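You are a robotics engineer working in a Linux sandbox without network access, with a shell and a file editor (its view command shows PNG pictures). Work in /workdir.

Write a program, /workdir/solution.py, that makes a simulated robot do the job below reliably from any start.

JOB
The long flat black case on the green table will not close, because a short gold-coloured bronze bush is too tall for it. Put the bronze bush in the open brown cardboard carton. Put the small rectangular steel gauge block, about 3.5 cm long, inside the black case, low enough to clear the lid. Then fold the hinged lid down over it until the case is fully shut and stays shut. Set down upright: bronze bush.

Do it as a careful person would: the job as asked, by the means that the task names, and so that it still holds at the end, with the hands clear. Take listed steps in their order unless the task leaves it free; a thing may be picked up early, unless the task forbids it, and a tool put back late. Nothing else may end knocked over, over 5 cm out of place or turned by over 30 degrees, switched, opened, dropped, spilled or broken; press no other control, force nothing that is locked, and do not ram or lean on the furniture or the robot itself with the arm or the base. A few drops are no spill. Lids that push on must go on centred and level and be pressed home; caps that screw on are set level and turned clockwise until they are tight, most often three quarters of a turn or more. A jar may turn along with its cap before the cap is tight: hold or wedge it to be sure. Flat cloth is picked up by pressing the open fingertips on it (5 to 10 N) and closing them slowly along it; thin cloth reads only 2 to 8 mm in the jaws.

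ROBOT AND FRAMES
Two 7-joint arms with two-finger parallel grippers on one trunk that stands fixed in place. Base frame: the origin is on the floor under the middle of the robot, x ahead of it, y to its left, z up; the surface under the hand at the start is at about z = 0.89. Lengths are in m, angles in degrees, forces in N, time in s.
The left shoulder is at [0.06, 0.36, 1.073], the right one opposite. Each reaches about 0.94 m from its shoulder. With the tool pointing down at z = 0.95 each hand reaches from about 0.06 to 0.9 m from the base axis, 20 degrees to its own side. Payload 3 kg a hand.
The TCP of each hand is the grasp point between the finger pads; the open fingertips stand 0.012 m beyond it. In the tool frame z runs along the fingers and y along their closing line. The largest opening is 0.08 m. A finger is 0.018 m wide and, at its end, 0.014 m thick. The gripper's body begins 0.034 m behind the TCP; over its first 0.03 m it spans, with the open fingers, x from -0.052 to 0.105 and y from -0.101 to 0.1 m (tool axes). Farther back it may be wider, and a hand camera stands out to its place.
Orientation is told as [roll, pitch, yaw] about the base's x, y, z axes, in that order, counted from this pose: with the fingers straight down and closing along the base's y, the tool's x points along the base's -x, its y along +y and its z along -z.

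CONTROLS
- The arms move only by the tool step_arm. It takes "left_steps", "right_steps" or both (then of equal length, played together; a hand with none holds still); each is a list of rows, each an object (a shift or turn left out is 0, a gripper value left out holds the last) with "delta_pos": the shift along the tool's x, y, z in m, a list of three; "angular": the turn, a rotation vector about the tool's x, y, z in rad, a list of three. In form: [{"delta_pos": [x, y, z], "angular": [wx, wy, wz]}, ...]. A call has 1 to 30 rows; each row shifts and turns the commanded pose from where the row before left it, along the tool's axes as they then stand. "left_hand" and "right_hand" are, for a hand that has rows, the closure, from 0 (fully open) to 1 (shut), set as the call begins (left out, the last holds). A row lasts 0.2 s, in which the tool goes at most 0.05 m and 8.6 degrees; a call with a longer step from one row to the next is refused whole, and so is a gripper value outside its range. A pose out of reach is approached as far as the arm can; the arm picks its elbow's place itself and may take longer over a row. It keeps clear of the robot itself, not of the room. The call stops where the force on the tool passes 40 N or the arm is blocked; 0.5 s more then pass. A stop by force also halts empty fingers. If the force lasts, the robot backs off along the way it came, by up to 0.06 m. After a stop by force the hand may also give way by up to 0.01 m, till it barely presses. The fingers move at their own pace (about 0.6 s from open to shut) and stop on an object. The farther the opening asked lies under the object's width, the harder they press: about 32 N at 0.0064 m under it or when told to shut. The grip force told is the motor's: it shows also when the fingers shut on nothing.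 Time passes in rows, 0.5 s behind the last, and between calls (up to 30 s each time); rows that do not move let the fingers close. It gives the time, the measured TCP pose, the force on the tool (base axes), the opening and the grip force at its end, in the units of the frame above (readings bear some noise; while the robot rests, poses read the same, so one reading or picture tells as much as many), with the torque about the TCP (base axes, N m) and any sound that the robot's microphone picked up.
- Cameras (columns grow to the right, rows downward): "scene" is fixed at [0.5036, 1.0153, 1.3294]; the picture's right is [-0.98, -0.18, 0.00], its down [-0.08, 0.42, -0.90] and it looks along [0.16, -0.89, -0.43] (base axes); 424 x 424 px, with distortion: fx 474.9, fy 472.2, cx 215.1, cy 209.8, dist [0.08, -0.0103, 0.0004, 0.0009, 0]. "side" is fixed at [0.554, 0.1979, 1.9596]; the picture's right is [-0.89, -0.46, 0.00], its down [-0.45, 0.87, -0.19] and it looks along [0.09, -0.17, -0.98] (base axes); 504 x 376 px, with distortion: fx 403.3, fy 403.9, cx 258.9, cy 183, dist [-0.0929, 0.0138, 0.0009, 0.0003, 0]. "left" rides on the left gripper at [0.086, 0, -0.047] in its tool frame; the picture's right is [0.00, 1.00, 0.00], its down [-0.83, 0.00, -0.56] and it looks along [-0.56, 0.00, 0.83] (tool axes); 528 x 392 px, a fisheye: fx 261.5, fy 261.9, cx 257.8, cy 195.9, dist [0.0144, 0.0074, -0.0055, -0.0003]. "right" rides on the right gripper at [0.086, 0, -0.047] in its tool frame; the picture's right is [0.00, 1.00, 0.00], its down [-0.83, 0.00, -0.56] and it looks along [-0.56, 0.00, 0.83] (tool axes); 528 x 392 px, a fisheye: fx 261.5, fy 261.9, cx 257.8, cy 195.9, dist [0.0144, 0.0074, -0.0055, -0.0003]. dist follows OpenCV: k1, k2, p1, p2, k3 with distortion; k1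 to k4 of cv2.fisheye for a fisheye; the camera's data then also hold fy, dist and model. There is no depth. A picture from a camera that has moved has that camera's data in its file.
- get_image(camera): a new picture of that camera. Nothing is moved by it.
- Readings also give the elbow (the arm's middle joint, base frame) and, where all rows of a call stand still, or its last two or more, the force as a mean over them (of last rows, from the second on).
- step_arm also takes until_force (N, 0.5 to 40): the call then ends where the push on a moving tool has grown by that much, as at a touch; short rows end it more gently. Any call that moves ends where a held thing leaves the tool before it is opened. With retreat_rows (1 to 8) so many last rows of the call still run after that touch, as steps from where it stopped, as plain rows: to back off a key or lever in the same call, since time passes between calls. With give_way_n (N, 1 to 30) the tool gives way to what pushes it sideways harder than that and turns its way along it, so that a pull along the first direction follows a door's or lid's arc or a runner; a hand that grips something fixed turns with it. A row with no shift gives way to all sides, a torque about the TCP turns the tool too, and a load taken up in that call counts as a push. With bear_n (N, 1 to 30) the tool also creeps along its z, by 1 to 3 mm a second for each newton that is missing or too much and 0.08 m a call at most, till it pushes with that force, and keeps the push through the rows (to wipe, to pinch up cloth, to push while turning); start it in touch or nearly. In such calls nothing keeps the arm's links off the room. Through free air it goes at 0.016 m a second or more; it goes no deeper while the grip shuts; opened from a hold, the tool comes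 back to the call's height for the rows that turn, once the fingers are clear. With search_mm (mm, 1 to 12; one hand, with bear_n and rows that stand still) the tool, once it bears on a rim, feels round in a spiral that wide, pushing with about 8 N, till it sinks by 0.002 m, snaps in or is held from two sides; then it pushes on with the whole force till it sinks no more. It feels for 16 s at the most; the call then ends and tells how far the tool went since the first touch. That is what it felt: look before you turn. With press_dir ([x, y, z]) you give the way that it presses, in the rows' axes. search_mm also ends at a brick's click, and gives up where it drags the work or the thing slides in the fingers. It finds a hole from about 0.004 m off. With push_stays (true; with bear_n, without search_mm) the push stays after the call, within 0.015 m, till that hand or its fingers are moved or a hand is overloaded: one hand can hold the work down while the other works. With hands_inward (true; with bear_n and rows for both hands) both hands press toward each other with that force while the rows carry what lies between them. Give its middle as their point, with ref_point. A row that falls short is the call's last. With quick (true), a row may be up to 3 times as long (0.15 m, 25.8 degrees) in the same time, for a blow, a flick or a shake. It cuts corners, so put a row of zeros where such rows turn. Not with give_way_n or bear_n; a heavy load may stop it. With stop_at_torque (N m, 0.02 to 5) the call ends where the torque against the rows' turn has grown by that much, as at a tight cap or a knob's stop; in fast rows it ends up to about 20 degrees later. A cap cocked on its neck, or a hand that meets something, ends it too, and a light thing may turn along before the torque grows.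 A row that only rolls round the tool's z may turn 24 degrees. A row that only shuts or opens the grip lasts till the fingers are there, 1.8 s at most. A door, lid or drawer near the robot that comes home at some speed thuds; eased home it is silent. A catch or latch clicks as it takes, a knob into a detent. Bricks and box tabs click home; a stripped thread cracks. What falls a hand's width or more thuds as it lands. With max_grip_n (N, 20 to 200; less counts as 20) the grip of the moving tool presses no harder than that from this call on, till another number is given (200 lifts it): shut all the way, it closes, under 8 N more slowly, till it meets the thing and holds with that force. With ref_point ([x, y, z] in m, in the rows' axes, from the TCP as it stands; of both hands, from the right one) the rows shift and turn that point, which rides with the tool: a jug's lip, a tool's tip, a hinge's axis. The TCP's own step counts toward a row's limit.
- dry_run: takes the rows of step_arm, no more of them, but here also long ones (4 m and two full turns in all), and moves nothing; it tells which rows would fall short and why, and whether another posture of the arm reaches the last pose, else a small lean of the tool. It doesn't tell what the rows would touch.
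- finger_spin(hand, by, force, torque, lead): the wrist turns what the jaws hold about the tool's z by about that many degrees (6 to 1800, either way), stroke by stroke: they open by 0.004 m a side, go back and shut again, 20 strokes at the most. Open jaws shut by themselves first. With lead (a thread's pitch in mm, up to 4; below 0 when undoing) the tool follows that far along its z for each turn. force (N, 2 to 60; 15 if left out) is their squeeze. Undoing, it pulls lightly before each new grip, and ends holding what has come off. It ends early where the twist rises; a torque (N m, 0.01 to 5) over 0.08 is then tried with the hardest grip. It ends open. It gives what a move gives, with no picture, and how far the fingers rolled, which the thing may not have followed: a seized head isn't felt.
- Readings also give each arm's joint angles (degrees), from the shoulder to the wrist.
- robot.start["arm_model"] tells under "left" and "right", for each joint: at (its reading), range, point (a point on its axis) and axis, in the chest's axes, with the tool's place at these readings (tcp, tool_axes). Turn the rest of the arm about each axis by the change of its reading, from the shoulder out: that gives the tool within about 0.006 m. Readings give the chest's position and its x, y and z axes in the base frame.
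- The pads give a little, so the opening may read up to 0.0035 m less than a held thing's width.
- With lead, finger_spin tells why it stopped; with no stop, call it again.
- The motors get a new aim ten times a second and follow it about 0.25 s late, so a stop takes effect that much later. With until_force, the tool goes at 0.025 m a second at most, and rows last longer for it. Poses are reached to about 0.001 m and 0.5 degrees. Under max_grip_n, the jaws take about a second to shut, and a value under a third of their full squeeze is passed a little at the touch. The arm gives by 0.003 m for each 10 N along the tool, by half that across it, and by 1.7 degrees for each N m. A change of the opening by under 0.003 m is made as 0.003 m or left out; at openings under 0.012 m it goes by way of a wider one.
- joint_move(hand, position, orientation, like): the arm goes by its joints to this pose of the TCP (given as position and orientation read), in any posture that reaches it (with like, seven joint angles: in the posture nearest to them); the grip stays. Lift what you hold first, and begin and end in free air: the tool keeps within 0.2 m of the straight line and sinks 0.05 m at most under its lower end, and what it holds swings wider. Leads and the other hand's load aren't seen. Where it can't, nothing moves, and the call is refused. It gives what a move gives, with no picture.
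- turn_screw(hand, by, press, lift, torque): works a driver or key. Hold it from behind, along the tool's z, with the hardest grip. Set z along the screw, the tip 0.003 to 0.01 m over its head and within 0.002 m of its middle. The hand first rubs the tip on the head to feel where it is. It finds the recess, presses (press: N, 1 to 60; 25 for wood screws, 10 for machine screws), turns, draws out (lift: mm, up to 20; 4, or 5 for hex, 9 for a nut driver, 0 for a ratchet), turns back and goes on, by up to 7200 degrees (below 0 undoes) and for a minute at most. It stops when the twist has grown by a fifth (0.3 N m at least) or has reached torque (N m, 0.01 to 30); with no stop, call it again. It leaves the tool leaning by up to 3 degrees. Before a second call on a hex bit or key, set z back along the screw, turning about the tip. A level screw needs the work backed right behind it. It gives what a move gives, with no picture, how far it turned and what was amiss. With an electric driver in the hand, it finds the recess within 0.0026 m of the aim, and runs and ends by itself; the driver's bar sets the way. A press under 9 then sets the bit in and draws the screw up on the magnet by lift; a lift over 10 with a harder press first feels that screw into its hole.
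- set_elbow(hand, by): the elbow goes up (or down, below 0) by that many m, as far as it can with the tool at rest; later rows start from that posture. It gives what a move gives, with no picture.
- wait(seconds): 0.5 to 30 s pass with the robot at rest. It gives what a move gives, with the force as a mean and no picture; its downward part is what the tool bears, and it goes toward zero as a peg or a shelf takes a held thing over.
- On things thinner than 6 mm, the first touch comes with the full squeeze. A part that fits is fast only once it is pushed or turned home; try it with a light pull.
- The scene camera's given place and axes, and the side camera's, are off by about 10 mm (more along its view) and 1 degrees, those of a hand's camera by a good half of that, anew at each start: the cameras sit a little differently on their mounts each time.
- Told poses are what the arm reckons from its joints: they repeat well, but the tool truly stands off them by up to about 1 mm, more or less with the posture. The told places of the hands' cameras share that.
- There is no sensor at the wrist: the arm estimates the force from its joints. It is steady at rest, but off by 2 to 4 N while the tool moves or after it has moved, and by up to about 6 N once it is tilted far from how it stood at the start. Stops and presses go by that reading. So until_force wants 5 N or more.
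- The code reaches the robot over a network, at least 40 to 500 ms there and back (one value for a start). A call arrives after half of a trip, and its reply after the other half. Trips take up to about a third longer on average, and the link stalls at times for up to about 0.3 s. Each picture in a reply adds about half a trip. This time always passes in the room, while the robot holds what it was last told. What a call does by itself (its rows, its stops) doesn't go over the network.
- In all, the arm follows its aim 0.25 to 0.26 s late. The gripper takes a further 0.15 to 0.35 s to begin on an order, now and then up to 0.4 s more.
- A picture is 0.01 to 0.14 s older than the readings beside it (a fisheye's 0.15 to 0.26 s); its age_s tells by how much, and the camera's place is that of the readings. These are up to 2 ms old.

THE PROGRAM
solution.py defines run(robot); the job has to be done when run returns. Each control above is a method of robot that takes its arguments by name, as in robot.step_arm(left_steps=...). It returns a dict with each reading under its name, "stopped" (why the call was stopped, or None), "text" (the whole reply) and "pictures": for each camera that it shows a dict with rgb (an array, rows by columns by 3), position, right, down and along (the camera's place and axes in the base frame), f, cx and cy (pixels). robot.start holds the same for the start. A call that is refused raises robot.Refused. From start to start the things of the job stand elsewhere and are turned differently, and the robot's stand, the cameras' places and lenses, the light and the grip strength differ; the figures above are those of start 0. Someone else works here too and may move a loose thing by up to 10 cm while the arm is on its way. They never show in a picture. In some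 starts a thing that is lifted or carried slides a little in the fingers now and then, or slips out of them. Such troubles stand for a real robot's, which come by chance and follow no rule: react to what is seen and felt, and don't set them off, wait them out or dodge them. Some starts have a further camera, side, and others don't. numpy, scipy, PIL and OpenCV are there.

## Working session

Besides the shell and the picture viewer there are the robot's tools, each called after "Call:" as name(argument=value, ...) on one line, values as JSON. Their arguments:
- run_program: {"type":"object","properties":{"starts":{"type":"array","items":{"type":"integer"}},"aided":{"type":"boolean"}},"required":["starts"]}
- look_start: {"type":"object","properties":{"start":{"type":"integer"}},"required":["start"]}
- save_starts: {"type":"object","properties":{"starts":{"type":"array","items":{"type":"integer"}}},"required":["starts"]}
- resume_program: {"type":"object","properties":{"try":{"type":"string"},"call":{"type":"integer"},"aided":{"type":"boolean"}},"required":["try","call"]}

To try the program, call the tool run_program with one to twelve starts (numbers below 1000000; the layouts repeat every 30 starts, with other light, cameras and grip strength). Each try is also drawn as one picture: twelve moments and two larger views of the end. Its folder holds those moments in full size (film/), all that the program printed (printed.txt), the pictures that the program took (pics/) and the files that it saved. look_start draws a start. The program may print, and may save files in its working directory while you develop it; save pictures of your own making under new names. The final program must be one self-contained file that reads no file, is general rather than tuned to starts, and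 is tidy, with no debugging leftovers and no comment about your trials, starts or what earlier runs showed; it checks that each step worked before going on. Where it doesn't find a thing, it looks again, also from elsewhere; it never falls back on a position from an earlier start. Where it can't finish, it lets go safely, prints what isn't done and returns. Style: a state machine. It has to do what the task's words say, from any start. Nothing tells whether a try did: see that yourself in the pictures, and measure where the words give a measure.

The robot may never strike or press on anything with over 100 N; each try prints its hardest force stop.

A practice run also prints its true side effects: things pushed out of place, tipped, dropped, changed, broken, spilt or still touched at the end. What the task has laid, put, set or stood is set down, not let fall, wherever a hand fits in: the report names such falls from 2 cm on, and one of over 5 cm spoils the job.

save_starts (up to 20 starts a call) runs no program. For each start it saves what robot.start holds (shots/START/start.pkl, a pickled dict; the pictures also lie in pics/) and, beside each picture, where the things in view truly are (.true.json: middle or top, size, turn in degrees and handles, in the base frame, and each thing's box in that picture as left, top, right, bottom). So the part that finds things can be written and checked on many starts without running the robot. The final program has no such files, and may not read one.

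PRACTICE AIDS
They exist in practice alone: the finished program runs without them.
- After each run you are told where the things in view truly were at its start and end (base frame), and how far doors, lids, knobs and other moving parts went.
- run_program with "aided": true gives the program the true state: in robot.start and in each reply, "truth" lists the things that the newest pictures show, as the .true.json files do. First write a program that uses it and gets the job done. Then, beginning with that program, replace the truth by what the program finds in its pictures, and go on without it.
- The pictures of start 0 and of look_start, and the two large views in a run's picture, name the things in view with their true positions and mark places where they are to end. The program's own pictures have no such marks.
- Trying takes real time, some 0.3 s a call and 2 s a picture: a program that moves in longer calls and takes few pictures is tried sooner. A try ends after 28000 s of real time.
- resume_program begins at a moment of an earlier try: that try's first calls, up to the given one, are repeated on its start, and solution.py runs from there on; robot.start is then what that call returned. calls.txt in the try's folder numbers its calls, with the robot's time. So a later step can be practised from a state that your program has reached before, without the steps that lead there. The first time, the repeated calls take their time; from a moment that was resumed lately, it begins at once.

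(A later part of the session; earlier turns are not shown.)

Call:
run_program(starts=[1160,1161,1162,1163,1164,1165,1166,1167,1168,1169])

```text
start 1160: the program ran to its end; ended at 225 s after 68 calls; force stops 0; side effects: none; picture: runs/046_start1160/film.png
truly, at the start (base frame, m): bronze bush middle [0.659, -0.065, 0.906], turned 90.0 degrees; parts carton top [0.6, 0.42, 0.893], turned -49.0 degrees; gauge block middle [0.822, 0.111, 0.897], turned 39.0 degrees; gauge case top [0.659, -0.065, 0.894], turned 93.0 degrees; gauge case lid middle [0.664, -0.134, 0.955], turned to 105.0 degrees (shut 0.0, open 105.0); red clipboard clip middle [0.573, -0.182, 0.901], turned to -0.0 degrees (shut 0.0, open 28.0); red clipboard middle [0.559, -0.312, 0.896], turned 84.0 degrees; job list sheet middle [0.559, -0.325, 0.893], its own corners [[0.441, -0.449, 0.893], [0.65, -0.47, 0.893], [0.677, -0.201, 0.893], [0.468, -0.181, 0.893]], 100% lying open; black gauge case middle [0.659, -0.065, 0.899], turned 93.0 degrees; packing list sheet middle [0.861, -0.341, 0.89], its own corners [[0.943, -0.185, 0.89], [0.73, -0.223, 0.891], [0.778, -0.497, 0.89], [0.991, -0.46, 0.89]], 100% lying open; open parts carton middle [0.6, 0.42, 0.92], turned -49.0 degrees; stores slip middle [0.859, -0.098, 0.89], its own corners [[0.912, -0.146, 0.89], [0.896, -0.037, 0.89], [0.807, -0.049, 0.89], [0.823, -0.158, 0.89]], 100% lying open; marker pen middle [0.53, 0.492, 0.902], turned -26.0 degrees; lid middle [1.051, -0.12, 1.09], turned 90.0 degrees
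truly, at the end (base frame, m): bronze bush middle [0.631, 0.382, 0.905], turned 170.0 degrees; parts carton top [0.6, 0.42, 0.893], turned -49.0 degrees; gauge block middle [0.655, -0.068, 0.901], turned 4.0 degrees; gauge case top [0.659, -0.065, 0.894], turned 93.0 degrees; gauge case lid middle [0.661, -0.065, 0.914], turned to -0.0 degrees (shut 0.0, open 105.0); marker pen middle [0.53, 0.492, 0.902], turned -26.0 degrees; open parts carton middle [0.6, 0.42, 0.92], turned -49.0 degrees; job list sheet middle [0.559, -0.325, 0.893], its own corners [[0.441, -0.449, 0.893], [0.65, -0.47, 0.893], [0.677, -0.201, 0.893], [0.468, -0.181, 0.893]], 100% lying open; red clipboard middle [0.559, -0.312, 0.896], turned 84.0 degrees
truly, parts that move: gauge case lid turns from 0 (shut) to 105 (open) degrees: 105 at the start, -0 to 105 on the way, -0 at the end; red clipboard clip turns from 0 (shut) to 28 (open) degrees: -0 at the start, -0 to -0 on the way, -0 at the end
The job is done.

start 1161: the program ran to its end; ended at 218 s after 67 calls; force stops 0; side effects: none; picture: runs/046_start1161/film.png
truly, at the start (base frame, m): bronze bush middle [0.659, -0.065, 0.906], turned 90.0 degrees; parts carton top [0.612, 0.34, 0.893], turned 93.0 degrees; gauge block middle [0.907, 0.147, 0.897], turned 177.0 degrees; gauge case top [0.659, -0.065, 0.894], turned 93.0 degrees; gauge case lid middle [0.664, -0.134, 0.955], turned to 105.0 degrees (shut 0.0, open 105.0); marker pen middle [0.623, 0.241, 0.902], turned 117.0 degrees; open parts carton middle [0.612, 0.34, 0.92], turned 93.0 degrees; red clipboard clip middle [0.573, -0.182, 0.901], turned to -0.0 degrees (shut 0.0, open 28.0); red clipboard middle [0.559, -0.313, 0.896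], turned 84.0 degrees; job list sheet middle [0.559, -0.325, 0.893], its own corners [[0.441, -0.45, 0.893], [0.65, -0.47, 0.893], [0.677, -0.201, 0.893], [0.468, -0.181, 0.893]], 100% lying open; black gauge case middle [0.659, -0.065, 0.899], turned 93.0 degrees
truly, at the end (base frame, m): bronze bush middle [0.605, 0.393, 0.905], turned 133.0 degrees; parts carton top [0.612, 0.34, 0.893], turned 93.0 degrees; gauge block middle [0.657, -0.068, 0.901], turned 67.0 degrees; gauge case top [0.659, -0.066, 0.894], turned 93.0 degrees; gauge case lid middle [0.66, -0.066, 0.914], turned to -0.0 degrees (shut 0.0, open 105.0); job list sheet middle [0.559, -0.325, 0.893], its own corners [[0.441, -0.45, 0.893], [0.65, -0.47, 0.893], [0.677, -0.201, 0.893], [0.468, -0.181, 0.893]], 100% lying open; red clipboard middle [0.559, -0.313, 0.896], turned 84.0 degrees; open parts carton middle [0.612, 0.34, 0.92], turned 93.0 degrees
truly, parts that move: gauge case lid turns from 0 (shut) to 105 (open) degrees: 105 at the start, -0 to 105 on the way, -0 at the end; red clipboard clip turns from 0 (shut) to 28 (open) degrees: -0 at the start, -0 to -0 on the way, -0 at the end
The job is done.

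start 1162: the program ran to its end; ended at 215 s after 67 calls; force stops 0; side effects: none; picture: runs/046_start1162/film.png
truly, at the start (base frame, m): bronze bush middle [0.659, -0.115, 0.906], turned 90.0 degrees; parts carton top [0.763, 0.36, 0.893], turned 85.0 degrees; gauge block middle [0.71, -0.018, 0.897], turned 80.0 degrees; gauge case top [0.659, -0.115, 0.894], turned 93.0 degrees; gauge case lid middle [0.664, -0.184, 0.955], turned to 105.0 degrees (shut 0.0, open 105.0); red clipboard middle [0.559, -0.363, 0.896], turned 84.0 degrees; job list sheet middle [0.559, -0.375, 0.893], its own corners [[0.441, -0.5, 0.893], [0.65, -0.52, 0.893], [0.677, -0.251, 0.893], [0.468, -0.231, 0.893]], 100% lying open; red clipboard clip middle [0.573, -0.232, 0.901], turned to -0.0 degrees (shut 0.0, open 28.0); marker pen middle [0.759, 0.26, 0.902], turned 108.0 degrees; black gauge case middle [0.659, -0.115, 0.899], turned 93.0 degrees; open parts carton middle [0.763, 0.36, 0.92], turned 85.0 degrees; packing list sheet middle [0.86, -0.392, 0.89], its own corners [[0.943, -0.235, 0.89], [0.73, -0.273, 0.891], [0.778, -0.548, 0.89], [0.991, -0.51, 0.89]], 100% lying open; stores slip middle [0.859, -0.148, 0.89], its own corners [[0.912, -0.196, 0.89], [0.896, -0.087, 0.89], [0.807, -0.1, 0.89], [0.823, -0.209, 0.89]], 100% lying open
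truly, at the end (base frame, m): bronze bush middle [0.748, 0.414, 0.905], turned 177.0 degrees; parts carton top [0.763, 0.36, 0.893], turned 85.0 degrees; gauge block middle [0.656, -0.118, 0.901], turned 3.0 degrees; gauge case top [0.659, -0.116, 0.894], turned 93.0 degrees; gauge case lid middle [0.661, -0.115, 0.914], turned to -0.0 degrees (shut 0.0, open 105.0); job list sheet middle [0.559, -0.375, 0.893], its own corners [[0.441, -0.5, 0.893], [0.65, -0.52, 0.893], [0.677, -0.251, 0.893], [0.468, -0.231, 0.893]], 100% lying open; red clipboard middle [0.559, -0.363, 0.896], turned 84.0 degrees
truly, parts that move: gauge case lid turns from 0 (shut) to 105 (open) degrees: 105 at the start, -0 to 105 on the way, -0 at the end; red clipboard clip turns from 0 (shut) to 28 (open) degrees: -0 at the start, -0 to -0 on the way, -0 at the end
The job is done.

start 1163: the program ran to its end; ended at 216 s after 68 calls; force stops 0; side effects: none; picture: runs/046_start1163/film.png
truly, at the start (base frame, m): bronze bush middle [0.659, -0.015, 0.906], turned 90.0 degrees; parts carton top [0.78, 0.474, 0.893], turned -82.0 degrees; gauge block middle [0.662, 0.073, 0.897], turned 98.0 degrees; gauge case top [0.659, -0.015, 0.894], turned 93.0 degrees; gauge case lid middle [0.664, -0.084, 0.955], turned to 105.0 degrees (shut 0.0, open 105.0); red clipboard middle [0.559, -0.262, 0.896], turned 84.0 degrees; job list sheet middle [0.559, -0.275, 0.893], its own corners [[0.441, -0.399, 0.893], [0.65, -0.42, 0.893], [0.677, -0.151, 0.893], [0.468, -0.131, 0.893]], 100% lying open; red clipboard clip middle [0.573, -0.132, 0.901], turned to -0.0 degrees (shut 0.0, open 28.0); black gauge case middle [0.659, -0.015, 0.899], turned 93.0 degrees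; open parts carton middle [0.78, 0.474, 0.92], turned -82.0 degrees; marker pen middle [0.76, 0.572, 0.902], turned -59.0 degrees; packing list sheet middle [0.861, -0.291, 0.89], its own corners [[0.943, -0.135, 0.89], [0.73, -0.173, 0.891], [0.778, -0.447, 0.89], [0.991, -0.41, 0.89]], 100% lying open
truly, at the end (base frame, m): bronze bush middle [0.793, 0.402, 0.905], turned 132.0 degrees; parts carton top [0.78, 0.474, 0.893], turned -82.0 degrees; gauge block middle [0.655, -0.018, 0.901], turned -177.0 degrees; gauge case top [0.659, -0.015, 0.894], turned 93.0 degrees; gauge case lid middle [0.661, -0.015, 0.914], turned to -0.0 degrees (shut 0.0, open 105.0)
truly, parts that move: gauge case lid turns from 0 (shut) to 105 (open) degrees: 105 at the start, -0 to 105 on the way, -0 at the end; red clipboard clip turns from 0 (shut) to 28 (open) degrees: -0 at the start, -0 to -0 on the way, -0 at the end
The job is done.

start 1164: the program ran to its end; ended at 206 s after 68 calls; force stops 0; side effects: none; picture: runs/046_start1164/film.png
truly, at the start (base frame, m): bronze bush middle [0.709, -0.065, 0.906], turned 90.0 degrees; parts carton top [0.636, 0.251, 0.893], turned 93.0 degrees; gauge block middle [0.708, 0.027, 0.897], turned 8.0 degrees; gauge case top [0.709, -0.065, 0.894], turned 93.0 degrees; gauge case lid middle [0.714, -0.134, 0.955], turned to 105.0 degrees (shut 0.0, open 105.0); red clipboard middle [0.609, -0.312, 0.896], turned 84.0 degrees; job list sheet middle [0.609, -0.325, 0.893], its own corners [[0.491, -0.449, 0.893], [0.7, -0.47, 0.893], [0.727, -0.201, 0.893], [0.518, -0.181, 0.893]], 100% lying open; open parts carton middle [0.636, 0.251, 0.92], turned 93.0 degrees; red clipboard clip middle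 [0.623, -0.182, 0.901], turned to -0.0 degrees (shut 0.0, open 28.0); marker pen middle [0.647, 0.152, 0.902], turned 116.0 degrees; black gauge case middle [0.709, -0.065, 0.899], turned 93.0 degrees; packing list sheet middle [0.911, -0.341, 0.89], its own corners [[0.993, -0.185, 0.89], [0.78, -0.223, 0.891], [0.828, -0.497, 0.89], [1.041, -0.46, 0.89]], 100% lying open
truly, at the end (base frame, m): bronze bush middle [0.614, 0.273, 0.905], turned 158.0 degrees; parts carton top [0.636, 0.251, 0.893], turned 93.0 degrees; gauge block middle [0.712, -0.067, 0.901], turned -153.0 degrees; gauge case top [0.709, -0.065, 0.894], turned 93.0 degrees; gauge case lid middle [0.711, -0.065, 0.914], turned to -0.0 degrees (shut 0.0, open 105.0)
truly, parts that move: gauge case lid turns from 0 (shut) to 105 (open) degrees: 105 at the start, -0 to 105 on the way, -0 at the end; red clipboard clip turns from 0 (shut) to 28 (open) degrees: -0 at the start, -0 to -0 on the way, -0 at the end
The job is done.

start 1165: the program ran to its end; ended at 253 s after 71 calls; force stops 0; side effects: none; picture: runs/046_start1165/film.png
truly, at the start (base frame, m): bronze bush middle [0.659, -0.165, 0.906], turned 90.0 degrees; parts carton top [0.666, 0.236, 0.893], turned 130.0 degrees; gauge block middle [0.756, -0.249, 0.897], turned 90.0 degrees; gauge case top [0.659, -0.165, 0.894], turned 93.0 degrees; gauge case lid middle [0.664, -0.234, 0.955], turned to 105.0 degrees (shut 0.0, open 105.0); open parts carton middle [0.666, 0.236, 0.92], turned 130.0 degrees; red clipboard clip middle [0.573, -0.282, 0.901], turned to -0.0 degrees (shut 0.0, open 28.0); red clipboard middle [0.559, -0.413, 0.896], turned 84.0 degrees; job list sheet middle [0.559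, -0.425, 0.893], its own corners [[0.441, -0.55, 0.893], [0.65, -0.57, 0.893], [0.677, -0.301, 0.893], [0.468, -0.281, 0.893]], 100% lying open; marker pen middle [0.734, 0.163, 0.902], turned 153.0 degrees; black gauge case middle [0.659, -0.165, 0.899], turned 93.0 degrees
truly, at the end (base frame, m): bronze bush middle [0.635, 0.246, 0.905], turned -136.0 degrees; parts carton top [0.666, 0.236, 0.893], turned 130.0 degrees; gauge block middle [0.572, -0.155, 0.901], turned -86.0 degrees; gauge case top [0.66, -0.166, 0.894], turned 93.0 degrees; gauge case lid middle [0.661, -0.166, 0.914], turned to -0.0 degrees (shut 0.0, open 105.0); job list sheet middle [0.559, -0.425, 0.893], its own corners [[0.441, -0.55, 0.893], [0.65, -0.57, 0.893], [0.677, -0.301, 0.893], [0.468, -0.281, 0.893]], 100% lying open; red clipboard middle [0.559, -0.413, 0.896], turned 84.0 degrees
truly, parts that move: gauge case lid turns from 0 (shut) to 105 (open) degrees: 105 at the start, -0 to 105 on the way, -0 at the end; red clipboard clip turns from 0 (shut) to 28 (open) degrees: -0 at the start, -0 to -0 on the way, -0 at the end
The job is done.

start 1166: the program ran to its end; ended at 511 s after 178 calls; force stops 0; side effects: none; picture: runs/046_start1166/film.png
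truly, at the start (base frame, m): bronze bush middle [0.659, -0.115, 0.906], turned 90.0 degrees; parts carton top [0.68, 0.405, 0.893], turned 122.0 degrees; gauge block middle [0.869, 0.185, 0.897], turned 107.0 degrees; gauge case top [0.659, -0.115, 0.894], turned 93.0 degrees; gauge case lid middle [0.664, -0.184, 0.955], turned to 105.0 degrees (shut 0.0, open 105.0); red clipboard clip middle [0.573, -0.232, 0.901], turned to -0.0 degrees (shut 0.0, open 28.0); marker pen middle [0.737, 0.323, 0.902], turned 145.0 degrees; red clipboard middle [0.559, -0.363, 0.896], turned 84.0 degrees; job list sheet middle [0.559, -0.375, 0.893], its own corners [[0.441, -0.5, 0.893], [0.65, -0.52, 0.893], [0.677, -0.251, 0.893], [0.468, -0.231, 0.893]], 100% lying open; open parts carton middle [0.68, 0.405, 0.92], turned 122.0 degrees; black gauge case middle [0.659, -0.115, 0.899], turned 93.0 degrees
truly, at the end (base frame, m): bronze bush middle [0.671, 0.434, 0.905], turned -122.0 degrees; parts carton top [0.68, 0.405, 0.893], turned 122.0 degrees; gauge block middle [0.655, -0.12, 0.901], turned 15.0 degrees; gauge case top [0.659, -0.116, 0.894], turned 93.0 degrees; gauge case lid middle [0.66, -0.116, 0.914], turned to -0.0 degrees (shut 0.0, open 105.0); job list sheet middle [0.559, -0.375, 0.893], its own corners [[0.441, -0.5, 0.893], [0.65, -0.52, 0.893], [0.677, -0.251, 0.893], [0.468, -0.231, 0.893]], 100% lying open; red clipboard middle [0.559, -0.363, 0.896], turned 84.0 degrees
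truly, parts that move: gauge case lid turns from 0 (shut) to 105 (open) degrees: 105 at the start, 0 to 105 on the way, -0 at the end; red clipboard clip turns from 0 (shut) to 28 (open) degrees: -0 at the start, -0 to -0 on the way, -0 at the end
carry: the part has slipped out of the fingers
grasp: the bronze bush is no longer where it was
carry: the part has slipped out of the fingers
grasp: the part has slipped out of the fingers
The job is done.

start 1167: the program ran to its end; ended at 307 s after 88 calls; force stops 0; side effects: none; picture: runs/046_start1167/film.png
truly, at the start (base frame, m): bronze bush middle [0.659, -0.015, 0.906], turned 90.0 degrees; parts carton top [0.682, 0.243, 0.893], turned 7.0 degrees; gauge block middle [0.769, 0.081, 0.897], turned -54.0 degrees; gauge case top [0.659, -0.015, 0.894], turned 93.0 degrees; gauge case lid middle [0.664, -0.084, 0.955], turned to 105.0 degrees (shut 0.0, open 105.0); open parts carton middle [0.682, 0.243, 0.92], turned 7.0 degrees; marker pen middle [0.584, 0.225, 0.902], turned 31.0 degrees; job list sheet middle [0.559, -0.275, 0.893], its own corners [[0.441, -0.4, 0.893], [0.65, -0.42, 0.893], [0.677, -0.151, 0.893], [0.468, -0.131, 0.893]], 100% lying open; red clipboard middle [0.559, -0.263, 0.896], turned 84.0 degrees; red clipboard clip middle [0.573, -0.132, 0.901], turned to -0.0 degrees (shut 0.0, open 28.0); packing list sheet middle [0.86, -0.292, 0.89], its own corners [[0.943, -0.135, 0.89], [0.73, -0.173, 0.891], [0.778, -0.448, 0.89], [0.991, -0.41, 0.89]], 100% lying open; black gauge case middle [0.659, -0.015, 0.899], turned 93.0 degrees
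truly, at the end (base frame, m): bronze bush middle [0.728, 0.269, 0.905], turned 84.0 degrees; parts carton top [0.682, 0.243, 0.893], turned 7.0 degrees; gauge block middle [0.655, -0.016, 0.901], turned -176.0 degrees; gauge case top [0.659, -0.015, 0.894], turned 93.0 degrees; gauge case lid middle [0.661, -0.015, 0.914], turned to -0.0 degrees (shut 0.0, open 105.0)
truly, parts that move: gauge case lid turns from 0 (shut) to 105 (open) degrees: 105 at the start, -0 to 105 on the way, -0 at the end; red clipboard clip turns from 0 (shut) to 28 (open) degrees: -0 at the start, -0 to -0 on the way, -0 at the end
grasp: the part has slipped out of the fingers
The job is done.

start 1168: the program ran to its end; ended at 288 s after 93 calls; force stops 0; side effects: none; picture: runs/046_start1168/film.png
truly, at the start (base frame, m): bronze bush middle [0.709, -0.065, 0.906], turned 90.0 degrees; parts carton top [0.694, 0.466, 0.893], turned -100.0 degrees; gauge block middle [0.852, 0.159, 0.897], turned 109.0 degrees; gauge case top [0.709, -0.065, 0.894], turned 93.0 degrees; gauge case lid middle [0.714, -0.134, 0.955], turned to 105.0 degrees (shut 0.0, open 105.0); red clipboard clip middle [0.623, -0.182, 0.901], turned to -0.0 degrees (shut 0.0, open 28.0); red clipboard middle [0.609, -0.313, 0.896], turned 84.0 degrees; job list sheet middle [0.609, -0.325, 0.893], its own corners [[0.491, -0.45, 0.893], [0.7, -0.47, 0.893], [0.727, -0.201, 0.893], [0.518, -0.181, 0.893]], 100% lying open; open parts carton middle [0.694, 0.466, 0.92], turned -100.0 degrees; black gauge case middle [0.709, -0.065, 0.899], turned 93.0 degrees; marker pen middle [0.705, 0.565, 0.902], turned -76.0 degrees
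truly, at the end (base frame, m): bronze bush middle [0.671, 0.448, 0.905], turned 165.0 degrees; parts carton top [0.694, 0.466, 0.893], turned -99.0 degrees; gauge block middle [0.705, -0.068, 0.898], turned -89.0 degrees; gauge case top [0.709, -0.066, 0.894], turned 93.0 degrees; gauge case lid middle [0.711, -0.065, 0.914], turned to -0.0 degrees (shut 0.0, open 105.0)
truly, parts that move: gauge case lid turns from 0 (shut) to 105 (open) degrees: 105 at the start, -0 to 105 on the way, -0 at the end; red clipboard clip turns from 0 (shut) to 28 (open) degrees: -0 at the start, -0 to -0 on the way, -0 at the end
grasp: the part has slipped out of the fingers
grasp: the part has slipped out of the fingers
The job is done.

start 1169: the program ran to its end; ended at 207 s after 66 calls; force stops 0; side effects: none; picture: runs/046_start1169/film.png
truly, at the start (base frame, m): bronze bush middle [0.659, -0.065, 0.906], turned 90.0 degrees; parts carton top [0.56, 0.383, 0.893], turned 90.0 degrees; gauge block middle [0.76, 0.067, 0.897], turned 3.0 degrees; gauge case top [0.659, -0.065, 0.894], turned 93.0 degrees; gauge case lid middle [0.664, -0.134, 0.955], turned to 105.0 degrees (shut 0.0, open 105.0); red clipboard clip middle [0.573, -0.182, 0.901], turned to -0.0 degrees (shut 0.0, open 28.0); marker pen middle [0.565, 0.283, 0.902], turned 113.0 degrees; red clipboard middle [0.559, -0.312, 0.896], turned 84.0 degrees; job list sheet middle [0.559, -0.325, 0.893], its own corners [[0.441, -0.449, 0.893], [0.65, -0.47, 0.893], [0.677, -0.201, 0.893], [0.468, -0.181, 0.893]], 100% lying open; black gauge case middle [0.659, -0.065, 0.899], turned 93.0 degrees; open parts carton middle [0.56, 0.383, 0.92], turned 90.0 degrees; stores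 slip middle [0.859, -0.098, 0.89], its own corners [[0.912, -0.146, 0.89], [0.896, -0.037, 0.89], [0.807, -0.049, 0.89], [0.823, -0.158, 0.89]], 100% lying open; packing list sheet middle [0.861, -0.341, 0.89], its own corners [[0.943, -0.185, 0.89], [0.73, -0.223, 0.891], [0.778, -0.497, 0.89], [0.991, -0.46, 0.89]], 100% lying open; lid middle [1.051, -0.12, 1.09], turned 90.0 degrees
truly, at the end (base frame, m): bronze bush middle [0.56, 0.436, 0.905], turned 133.0 degrees; parts carton top [0.56, 0.383, 0.893], turned 90.0 degrees; gauge block middle [0.656, -0.068, 0.901], turned 3.0 degrees; gauge case top [0.659, -0.066, 0.894], turned 93.0 degrees; gauge case lid middle [0.66, -0.066, 0.914], turned to -0.0 degrees (shut 0.0, open 105.0); open parts carton middle [0.56, 0.383, 0.92], turned 90.0 degrees; job list sheet middle [0.559, -0.325, 0.893], its own corners [[0.441, -0.449, 0.893], [0.65, -0.47, 0.893], [0.677, -0.201, 0.893], [0.468, -0.181, 0.893]], 100% lying open
truly, parts that move: gauge case lid turns from 0 (shut) to 105 (open) degrees: 105 at the start, -0 to 105 on the way, -0 at the end; red clipboard clip turns from 0 (shut) to 28 (open) degrees: -0 at the start, -0 to -0 on the way, -0 at the end
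The job is done.
```

View /workdir/runs/046_start1166/film.png

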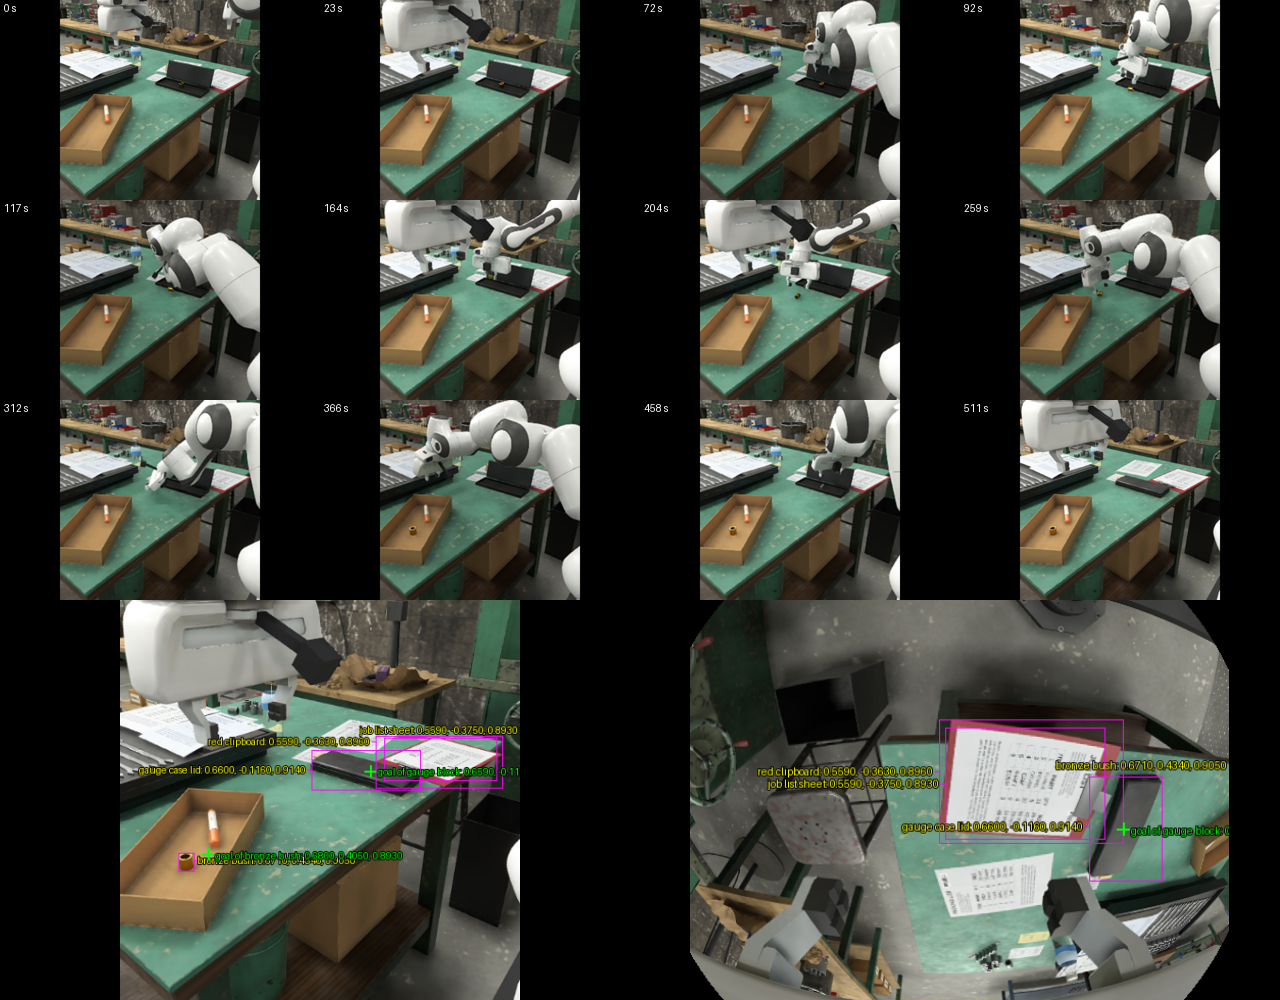

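Call:
run_program(starts=[1170,1171,1172,1173,1174,1175,1176,1177,1178,1179])

```text
start 1170: the program ran to its end; ended at 272 s after 91 calls; force stops 0; side effects: none; picture: runs/047_start1170/film.png
truly, at the start (base frame, m): bronze bush middle [0.659, -0.065, 0.906], turned 90.0 degrees; parts carton top [0.742, 0.42, 0.893], turned 93.0 degrees; gauge block middle [0.909, 0.204, 0.897], turned -111.0 degrees; gauge case top [0.659, -0.065, 0.894], turned 93.0 degrees; gauge case lid middle [0.664, -0.134, 0.955], turned to 105.0 degrees (shut 0.0, open 105.0); job list sheet middle [0.559, -0.325, 0.893], its own corners [[0.441, -0.449, 0.893], [0.65, -0.47, 0.893], [0.677, -0.201, 0.893], [0.468, -0.181, 0.893]], 100% lying open; red clipboard middle [0.559, -0.312, 0.896], turned 84.0 degrees; red clipboard clip middle [0.573, -0.182, 0.901], turned to -0.0 degrees (shut 0.0, open 28.0); black gauge case middle [0.659, -0.065, 0.899], turned 93.0 degrees; packing list sheet middle [0.861, -0.341, 0.89], its own corners [[0.943, -0.185, 0.89], [0.73, -0.223, 0.891], [0.778, -0.497, 0.89], [0.991, -0.46, 0.89]], 100% lying open; marker pen middle [0.751, 0.321, 0.902], turned 116.0 degrees; open parts carton middle [0.742, 0.42, 0.92], turned 93.0 degrees; stores slip middle [0.859, -0.098, 0.89], its own corners [[0.912, -0.146, 0.89], [0.896, -0.037, 0.89], [0.807, -0.049, 0.89], [0.823, -0.158, 0.89]], 100% lying open
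truly, at the end (base frame, m): bronze bush middle [0.721, 0.449, 0.905], turned 177.0 degrees; parts carton top [0.742, 0.42, 0.893], turned 93.0 degrees; gauge block middle [0.655, -0.07, 0.901], turned 148.0 degrees; gauge case top [0.659, -0.065, 0.894], turned 93.0 degrees; gauge case lid middle [0.661, -0.065, 0.914], turned to -0.0 degrees (shut 0.0, open 105.0); job list sheet middle [0.559, -0.325, 0.893], its own corners [[0.441, -0.449, 0.893], [0.65, -0.47, 0.893], [0.677, -0.201, 0.893], [0.468, -0.181, 0.893]], 100% lying open; red clipboard middle [0.559, -0.312, 0.896], turned 84.0 degrees
truly, parts that move: gauge case lid turns from 0 (shut) to 105 (open) degrees: 105 at the start, -0 to 105 on the way, -0 at the end; red clipboard clip turns from 0 (shut) to 28 (open) degrees: -0 at the start, -0 to -0 on the way, -0 at the end
grasp: the jaws have not got the bronze bush
The job is done.

start 1171: the program ran to its end; ended at 272 s after 90 calls; force stops 0; side effects: none; picture: runs/047_start1171/film.png
truly, at the start (base frame, m): bronze bush middle [0.659, -0.065, 0.906], turned 90.0 degrees; parts carton top [0.751, 0.457, 0.893], turned 75.0 degrees; gauge block middle [0.734, -0.161, 0.897], turned -43.0 degrees; gauge case top [0.659, -0.065, 0.894], turned 93.0 degrees; gauge case lid middle [0.664, -0.134, 0.955], turned to 105.0 degrees (shut 0.0, open 105.0); red clipboard clip middle [0.573, -0.182, 0.901], turned to -0.0 degrees (shut 0.0, open 28.0); red clipboard middle [0.559, -0.312, 0.896], turned 84.0 degrees; job list sheet middle [0.559, -0.325, 0.893], its own corners [[0.441, -0.449, 0.893], [0.65, -0.47, 0.893], [0.677, -0.201, 0.893], [0.468, -0.181, 0.893]], 100% lying open; black gauge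 case middle [0.659, -0.065, 0.899], turned 93.0 degrees; marker pen middle [0.73, 0.36, 0.902], turned 98.0 degrees
truly, at the end (base frame, m): bronze bush middle [0.759, 0.486, 0.905], turned 162.0 degrees; parts carton top [0.751, 0.457, 0.893], turned 75.0 degrees; gauge case top [0.663, -0.064, 0.894], turned 93.0 degrees; gauge case lid middle [0.664, -0.064, 0.914], turned to -0.0 degrees (shut 0.0, open 105.0); job list sheet middle [0.559, -0.325, 0.893], its own corners [[0.441, -0.449, 0.893], [0.65, -0.47, 0.893], [0.677, -0.201, 0.893], [0.468, -0.181, 0.893]], 100% lying open; red clipboard middle [0.559, -0.312, 0.896], turned 84.0 degrees
truly, parts that move: gauge case lid turns from 0 (shut) to 105 (open) degrees: 105 at the start, -0 to 105 on the way, -0 at the end; red clipboard clip turns from 0 (shut) to 28 (open) degrees: -0 at the start, -0 to -0 on the way, -0 at the end
grasp: the jaws have not got the bronze bush
The job is done.

start 1172: the program ran to its end; ended at 202 s after 66 calls; force stops 0; side effects: none; picture: runs/047_start1172/film.png
truly, at the start (base frame, m): bronze bush middle [0.659, -0.015, 0.906], turned 90.0 degrees; parts carton top [0.665, 0.399, 0.893], turned 158.0 degrees; gauge block middle [0.787, 0.173, 0.897], turned 106.0 degrees; gauge case top [0.659, -0.015, 0.894], turned 93.0 degrees; gauge case lid middle [0.664, -0.084, 0.955], turned to 105.0 degrees (shut 0.0, open 105.0); red clipboard clip middle [0.573, -0.132, 0.901], turned to -0.0 degrees (shut 0.0, open 28.0); red clipboard middle [0.559, -0.262, 0.896], turned 84.0 degrees; job list sheet middle [0.559, -0.275, 0.893], its own corners [[0.441, -0.399, 0.893], [0.65, -0.42, 0.893], [0.677, -0.151, 0.893],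 [0.468, -0.131, 0.893]], 100% lying open; open parts carton middle [0.665, 0.399, 0.92], turned 158.0 degrees; black gauge case middle [0.659, -0.015, 0.899], turned 93.0 degrees; marker pen middle [0.759, 0.366, 0.902], turned -179.0 degrees; packing list sheet middle [0.861, -0.291, 0.89], its own corners [[0.943, -0.135, 0.89], [0.73, -0.173, 0.891], [0.778, -0.447, 0.89], [0.991, -0.41, 0.89]], 100% lying open; stores slip middle [0.859, -0.048, 0.89], its own corners [[0.912, -0.096, 0.89], [0.896, 0.013, 0.89], [0.807, 0.001, 0.89], [0.823, -0.108, 0.89]], 100% lying open
truly, at the end (base frame, m): bronze bush middle [0.648, 0.43, 0.905], turned 69.0 degrees; parts carton top [0.665, 0.399, 0.893], turned 158.0 degrees; gauge block middle [0.66, -0.014, 0.901], turned 3.0 degrees; gauge case top [0.659, -0.016, 0.894], turned 93.0 degrees; gauge case lid middle [0.66, -0.015, 0.914], turned to -0.0 degrees (shut 0.0, open 105.0)
truly, parts that move: gauge case lid turns from 0 (shut) to 105 (open) degrees: 105 at the start, -0 to 105 on the way, -0 at the end; red clipboard clip turns from 0 (shut) to 28 (open) degrees: -0 at the start, -0 to -0 on the way, -0 at the end
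The job is done.

start 1173: the program ran to its end; ended at 426 s after 129 calls; force stops 0; side effects: none; picture: runs/047_start1173/film.png
truly, at the start (base frame, m): bronze bush middle [0.659, -0.015, 0.906], turned 90.0 degrees; parts carton top [0.632, 0.504, 0.893], turned -134.0 degrees; gauge block middle [0.902, 0.113, 0.897], turned 27.0 degrees; gauge case top [0.659, -0.015, 0.894], turned 93.0 degrees; gauge case lid middle [0.664, -0.084, 0.955], turned to 105.0 degrees (shut 0.0, open 105.0); red clipboard clip middle [0.573, -0.132, 0.901], turned to -0.0 degrees (shut 0.0, open 28.0); red clipboard middle [0.559, -0.262, 0.896], turned 84.0 degrees; job list sheet middle [0.559, -0.275, 0.893], its own corners [[0.441, -0.399, 0.893], [0.65, -0.42, 0.893], [0.677, -0.151, 0.893], [0.468, -0.131, 0.893]], 100% lying open; open parts carton middle [0.632, 0.504, 0.92], turned -134.0 degrees; black gauge case middle [0.659, -0.015, 0.899], turned 93.0 degrees; marker pen middle [0.697, 0.58, 0.902], turned -111.0 degrees
truly, at the end (base frame, m): bronze bush middle [0.588, 0.476, 0.905], turned -16.0 degrees; parts carton top [0.632, 0.504, 0.893], turned -134.0 degrees; gauge block middle [0.656, -0.012, 0.901], turned -87.0 degrees; gauge case top [0.659, -0.015, 0.894], turned 93.0 degrees; gauge case lid middle [0.661, -0.015, 0.914], turned to -0.0 degrees (shut 0.0, open 105.0); open parts carton middle [0.632, 0.504, 0.92], turned -134.0 degrees
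truly, parts that move: gauge case lid turns from 0 (shut) to 105 (open) degrees: 105 at the start, -0 to 105 on the way, -0 at the end; red clipboard clip turns from 0 (shut) to 28 (open) degrees: -0 at the start, -0 to -0 on the way, -0 at the end
grasp: the bronze bush is no longer where it was
carry: the part has slipped out of the fingers
The job is done.

start 1174: the program ran to its end; ended at 951 s after 300 calls; force stops 0; side effects: none; picture: runs/047_start1174/film.png
truly, at the start (base frame, m): bronze bush middle [0.709, -0.065, 0.906], turned 90.0 degrees; parts carton top [0.635, 0.324, 0.893], turned -81.0 degrees; gauge block middle [0.912, 0.213, 0.897], turned -157.0 degrees; gauge case top [0.709, -0.065, 0.894], turned 93.0 degrees; gauge case lid middle [0.714, -0.134, 0.955], turned to 105.0 degrees (shut 0.0, open 105.0); open parts carton middle [0.635, 0.324, 0.92], turned -81.0 degrees; red clipboard middle [0.609, -0.312, 0.896], turned 84.0 degrees; job list sheet middle [0.609, -0.325, 0.893], its own corners [[0.491, -0.449, 0.893], [0.7, -0.47, 0.893], [0.727, -0.201, 0.893], [0.518, -0.181, 0.893]], 100% lying open; red clipboard clip middle [0.623, -0.182, 0.901], turned to -0.0 degrees (shut 0.0, open 28.0); marker pen middle [0.614, 0.422, 0.902], turned -58.0 degrees; black gauge case middle [0.709, -0.065, 0.899], turned 93.0 degrees
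truly, at the end (base frame, m): bronze bush middle [0.641, 0.278, 0.905], turned -26.0 degrees; parts carton top [0.635, 0.326, 0.893], turned -81.0 degrees; gauge block middle [0.703, -0.056, 0.901], turned 81.0 degrees; gauge case top [0.709, -0.065, 0.894], turned 93.0 degrees; gauge case lid middle [0.711, -0.065, 0.914], turned to -0.0 degrees (shut 0.0, open 105.0); marker pen middle [0.614, 0.423, 0.902], turned -58.0 degrees
truly, parts that move: gauge case lid turns from 0 (shut) to 105 (open) degrees: 105 at the start, -0 to 105 on the way, -0 at the end; red clipboard clip turns from 0 (shut) to 28 (open) degrees: -0 at the start, -0 to -0 on the way, -0 at the end
carry: the part has slipped out of the fingers
grasp: the part has slipped out of the fingers
grasp: the part has slipped out of the fingers
inspect: the hand fell short
set_down: the part has slipped out of the fingers
grasp: the gauge block is no longer where it was
The job is done.

start 1175: the program ran to its end; ended at 229 s after 67 calls; force stops 0; side effects: none; picture: runs/047_start1175/film.png
truly, at the start (base frame, m): bronze bush middle [0.659, -0.065, 0.906], turned 90.0 degrees; parts carton top [0.62, 0.244, 0.893], turned -90.0 degrees; gauge block middle [0.833, 0.116, 0.897], turned 20.0 degrees; gauge case top [0.659, -0.065, 0.894], turned 93.0 degrees; gauge case lid middle [0.664, -0.134, 0.955], turned to 105.0 degrees (shut 0.0, open 105.0); open parts carton middle [0.62, 0.244, 0.92], turned -90.0 degrees; marker pen middle [0.615, 0.344, 0.902], turned -67.0 degrees; job list sheet middle [0.559, -0.325, 0.893], its own corners [[0.441, -0.45, 0.893], [0.65, -0.47, 0.893], [0.677, -0.201, 0.893], [0.468, -0.181, 0.893]], 100% lying open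; red clipboard middle [0.559, -0.313, 0.896], turned 84.0 degrees; red clipboard clip middle [0.573, -0.182, 0.901], turned to -0.0 degrees (shut 0.0, open 28.0); black gauge case middle [0.659, -0.065, 0.899], turned 93.0 degrees
truly, at the end (base frame, m): bronze bush middle [0.599, 0.222, 0.905], turned -163.0 degrees; parts carton top [0.62, 0.244, 0.893], turned -90.0 degrees; gauge block middle [0.656, -0.067, 0.901], turned -75.0 degrees; gauge case top [0.659, -0.066, 0.894], turned 93.0 degrees; gauge case lid middle [0.661, -0.065, 0.914], turned to -0.0 degrees (shut 0.0, open 105.0); job list sheet middle [0.559, -0.325, 0.893], its own corners [[0.441, -0.45, 0.893], [0.65, -0.47, 0.893], [0.677, -0.201, 0.893], [0.468, -0.181, 0.893]], 100% lying open; red clipboard middle [0.559, -0.313, 0.896], turned 84.0 degrees
truly, parts that move: gauge case lid turns from 0 (shut) to 105 (open) degrees: 105 at the start, -0 to 105 on the way, -0 at the end; red clipboard clip turns from 0 (shut) to 28 (open) degrees: -0 at the start, -0 to -0 on the way, -0 at the end
The job is done.

start 1176: the program ran to its end; ended at 248 s after 80 calls; force stops 0; side effects: none; picture: runs/047_start1176/film.png
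truly, at the start (base frame, m): bronze bush middle [0.659, -0.015, 0.906], turned 90.0 degrees; parts carton top [0.551, 0.272, 0.893], turned 85.0 degrees; gauge block middle [0.859, 0.21, 0.897], turned -91.0 degrees; gauge case top [0.659, -0.015, 0.894], turned 93.0 degrees; gauge case lid middle [0.664, -0.084, 0.955], turned to 105.0 degrees (shut 0.0, open 105.0); marker pen middle [0.548, 0.172, 0.902], turned 108.0 degrees; open parts carton middle [0.551, 0.272, 0.92], turned 85.0 degrees; red clipboard clip middle [0.573, -0.132, 0.901], turned to -0.0 degrees (shut 0.0, open 28.0); red clipboard middle [0.559, -0.263, 0.896], turned 84.0 degrees; job list sheet middle [0.559, -0.275, 0.893], its own corners [[0.441, -0.4, 0.893], [0.65, -0.42, 0.893], [0.677, -0.151, 0.893], [0.468, -0.131, 0.893]], 100% lying open; black gauge case middle [0.659, -0.015, 0.899], turned 93.0 degrees
truly, at the end (base frame, m): bronze bush middle [0.571, 0.318, 0.905], turned -4.0 degrees; parts carton top [0.551, 0.272, 0.893], turned 85.0 degrees; gauge block middle [0.655, -0.018, 0.901], turned 172.0 degrees; gauge case top [0.659, -0.016, 0.894], turned 93.0 degrees; gauge case lid middle [0.661, -0.015, 0.914], turned to -0.0 degrees (shut 0.0, open 105.0)
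truly, parts that move: gauge case lid turns from 0 (shut) to 105 (open) degrees: 105 at the start, -0 to 105 on the way, -0 at the end; red clipboard clip turns from 0 (shut) to 28 (open) degrees: -0 at the start, -0 to -0 on the way, -0 at the end
grasp: the part has slipped out of the fingers
The job is done.

start 1177: the program ran to its end; ended at 229 s after 69 calls; force stops 0; side effects: none; picture: runs/047_start1177/film.png
truly, at the start (base frame, m): bronze bush middle [0.659, -0.065, 0.906], turned 90.0 degrees; parts carton top [0.696, 0.291, 0.893], turned 177.0 degrees; gauge block middle [0.784, -0.153, 0.897], turned -172.0 degrees; gauge case top [0.659, -0.065, 0.894], turned 93.0 degrees; gauge case lid middle [0.664, -0.134, 0.955], turned to 105.0 degrees (shut 0.0, open 105.0); open parts carton middle [0.696, 0.291, 0.92], turned 177.0 degrees; marker pen middle [0.796, 0.291, 0.902], turned -160.0 degrees; red clipboard clip middle [0.573, -0.182, 0.901], turned to -0.0 degrees (shut 0.0, open 28.0); red clipboard middle [0.559, -0.312, 0.896], turned 84.0 degrees; job list sheet middle [0.559, -0.325, 0.893], its own corners [[0.441, -0.449, 0.893], [0.65, -0.47, 0.893], [0.677, -0.201, 0.893], [0.468, -0.181, 0.893]], 100% lying open; black gauge case middle [0.659, -0.065, 0.899], turned 93.0 degrees; packing list sheet middle [0.861, -0.341, 0.89], its own corners [[0.943, -0.185, 0.89], [0.73, -0.223, 0.891], [0.778, -0.497, 0.89], [0.991, -0.46, 0.89]], 100% lying open; stores slip middle [0.859, -0.098, 0.89], its own corners [[0.912, -0.146, 0.89], [0.896, -0.037, 0.89], [0.807, -0.049, 0.89], [0.823, -0.158, 0.89]], 100% lying open
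truly, at the end (base frame, m): bronze bush middle [0.647, 0.294, 0.905], turned -143.0 degrees; parts carton top [0.696, 0.291, 0.893], turned 177.0 degrees; gauge block middle [0.655, -0.067, 0.901], turned 3.0 degrees; gauge case top [0.659, -0.065, 0.894], turned 93.0 degrees; gauge case lid middle [0.661, -0.065, 0.914], turned to -0.0 degrees (shut 0.0, open 105.0); job list sheet middle [0.559, -0.325, 0.893], its own corners [[0.441, -0.449, 0.893], [0.65, -0.47, 0.893], [0.677, -0.201, 0.893], [0.468, -0.181, 0.893]], 100% lying open; red clipboard middle [0.559, -0.312, 0.896], turned 84.0 degrees
truly, parts that move: gauge case lid turns from 0 (shut) to 105 (open) degrees: 105 at the start, -0 to 105 on the way, -0 at the end; red clipboard clip turns from 0 (shut) to 28 (open) degrees: -0 at the start, -0 to -0 on the way, -0 at the end
The job is done.

start 1178: the program ran to its end; ended at 235 s after 79 calls; force stops 0; side effects: none; picture: runs/047_start1178/film.png
truly, at the start (base frame, m): bronze bush middle [0.709, -0.015, 0.906], turned 90.0 degrees; parts carton top [0.771, 0.482, 0.893], turned -89.0 degrees; gauge block middle [0.885, 0.271, 0.897], turned 65.0 degrees; gauge case top [0.709, -0.015, 0.894], turned 93.0 degrees; gauge case lid middle [0.714, -0.084, 0.955], turned to 105.0 degrees (shut 0.0, open 105.0); red clipboard clip middle [0.623, -0.132, 0.901], turned to -0.0 degrees (shut 0.0, open 28.0); red clipboard middle [0.609, -0.263, 0.896], turned 84.0 degrees; job list sheet middle [0.609, -0.275, 0.893], its own corners [[0.491, -0.4, 0.893], [0.7, -0.42, 0.893], [0.727, -0.151, 0.893], [0.518, -0.131, 0.893]], 100% lying open; black gauge case middle [0.709, -0.015, 0.899], turned 93.0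 degrees; packing list sheet middle [0.91, -0.292, 0.89], its own corners [[0.993, -0.135, 0.89], [0.78, -0.173, 0.891], [0.828, -0.448, 0.89], [1.041, -0.41, 0.89]], 100% lying open
truly, at the end (base frame, m): bronze bush middle [0.769, 0.436, 0.905], turned 168.0 degrees; parts carton top [0.771, 0.482, 0.893], turned -88.0 degrees; gauge block middle [0.711, -0.016, 0.901], turned 2.0 degrees; gauge case top [0.709, -0.016, 0.894], turned 93.0 degrees; gauge case lid middle [0.711, -0.015, 0.914], turned to -0.0 degrees (shut 0.0, open 105.0)
truly, parts that move: gauge case lid turns from 0 (shut) to 105 (open) degrees: 105 at the start, -0 to 105 on the way, -0 at the end; red clipboard clip turns from 0 (shut) to 28 (open) degrees: -0 at the start, -0 to -0 on the way, -0 at the end
grasp: the jaws have not got the gauge block
The job is done.

start 1179: the program ran to its end; ended at 209 s after 67 calls; force stops 0; side effects: none; picture: runs/047_start1179/film.png
truly, at the start (base frame, m): bronze bush middle [0.659, -0.065, 0.906], turned 90.0 degrees; parts carton top [0.635, 0.398, 0.893], turned -161.0 degrees; gauge block middle [0.864, 0.148, 0.897], turned -90.0 degrees; gauge case top [0.659, -0.065, 0.894], turned 93.0 degrees; gauge case lid middle [0.664, -0.134, 0.955], turned to 105.0 degrees (shut 0.0, open 105.0); red clipboard clip middle [0.573, -0.182, 0.901], turned to -0.0 degrees (shut 0.0, open 28.0); red clipboard middle [0.559, -0.312, 0.896], turned 84.0 degrees; job list sheet middle [0.559, -0.325, 0.893], its own corners [[0.441, -0.449, 0.893], [0.65, -0.47, 0.893], [0.677, -0.201, 0.893], [0.468, -0.181, 0.893]], 100% lying open; open parts carton middle [0.635, 0.398, 0.92], turned -161.0 degrees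; black gauge case middle [0.659, -0.065, 0.899], turned 93.0 degrees; marker pen middle [0.728, 0.435, 0.902], turned -138.0 degrees; packing list sheet middle [0.861, -0.341, 0.89], its own corners [[0.943, -0.185, 0.89], [0.73, -0.223, 0.891], [0.778, -0.497, 0.89], [0.991, -0.46, 0.89]], 100% lying open; stores slip middle [0.859, -0.098, 0.89], its own corners [[0.912, -0.146, 0.89], [0.896, -0.037, 0.89], [0.807, -0.049, 0.89], [0.823, -0.158, 0.89]], 100% lying open
truly, at the end (base frame, m): bronze bush middle [0.607, 0.39, 0.905], turned 96.0 degrees; parts carton top [0.635, 0.398, 0.893], turned -161.0 degrees; gauge block middle [0.656, -0.068, 0.901], turned -177.0 degrees; gauge case top [0.659, -0.065, 0.894], turned 93.0 degrees; gauge case lid middle [0.661, -0.065, 0.914], turned to -0.0 degrees (shut 0.0, open 105.0); job list sheet middle [0.559, -0.325, 0.893], its own corners [[0.441, -0.449, 0.893], [0.65, -0.47, 0.893], [0.677, -0.201, 0.893], [0.468, -0.181, 0.893]], 100% lying open; open parts carton middle [0.635, 0.398, 0.92], turned -161.0 degrees; red clipboard middle [0.559, -0.312, 0.896], turned 84.0 degrees
truly, parts that move: gauge case lid turns from 0 (shut) to 105 (open) degrees: 105 at the start, -0 to 105 on the way, -0 at the end; red clipboard clip turns from 0 (shut) to 28 (open) degrees: -0 at the start, -0 to -0 on the way, -0 at the end
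The job is done.
```

```bash
cd /workdir && ls runs/047_start1171 runs/047_start1171/film && ls runs/047_start1171/pics | tail -30 && cat runs/047_start1171/printed.txt && tail -45 runs/047_start1171/calls.txt | cut -c1-220
```

```text
runs/047_start1171:
calls.txt
film
film.png
pics
printed.txt
solution.py

runs/047_start1171/film:
00_0s.png
01_16s.png
02_35s.png
03_73s.png
04_85s.png
05_109s.png
06_124s.png
07_153s.png
08_177s.png
09_201s.png
10_246s.png
11_272s.png
054_left.json
054_left.png
062_left.json
062_left.png
064_left.json
064_left.png
068_right.json
068_right.png
071_right.json
071_right.png
075_right.json
075_right.png
078_right.json
078_right.png
081_right.json
081_right.png
083_right.json
083_right.png
086_right.json
086_right.png
093_right.json
093_right.png
100_right.json
100_right.png
102_right.json
102_right.png
105_right.json
105_right.png
113_right.json
113_right.png
grasp: the jaws have not got the bronze bush
The job is done.
46 138.3 s get_image
47 144.1 s step_arm
48 144.2 s get_image
49 153.4 s step_arm
50 160.0 s step_arm
51 160.0 s get_image
52 163.0 s step_arm
53 163.1 s get_image
54 176.7 s step_arm
55 177.5 s step_arm
56 177.6 s get_image
57 183.5 s step_arm
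58 185.7 s step_arm
59 185.8 s get_image
60 189.6 s step_arm
61 189.6 s get_image
62 192.9 s step_arm
63 192.9 s get_image
64 200.9 s step_arm
65 200.9 s get_image
66 204.6 s step_arm
67 206.4 s step_arm
68 208.8 s step_arm
69 215.8 s step_arm
70 218.2 s step_arm
71 218.2 s get_image
72 221.0 s step_arm
73 224.5 s step_arm
74 226.3 s step_arm
75 228.7 s step_arm
76 233.1 s step_arm
77 233.2 s get_image
78 236.7 s step_arm
79 236.7 s get_image
80 246.2 s step_arm
81 246.3 s get_image
82 254.7 s step_arm
83 256.1 s step_arm
84 257.0 s step_arm
85 258.0 s step_arm
86 260.2 s step_arm
87 264.1 s step_arm
88 264.2 s get_image
89 270.9 s step_arm
90 272.0 s step_arm
```

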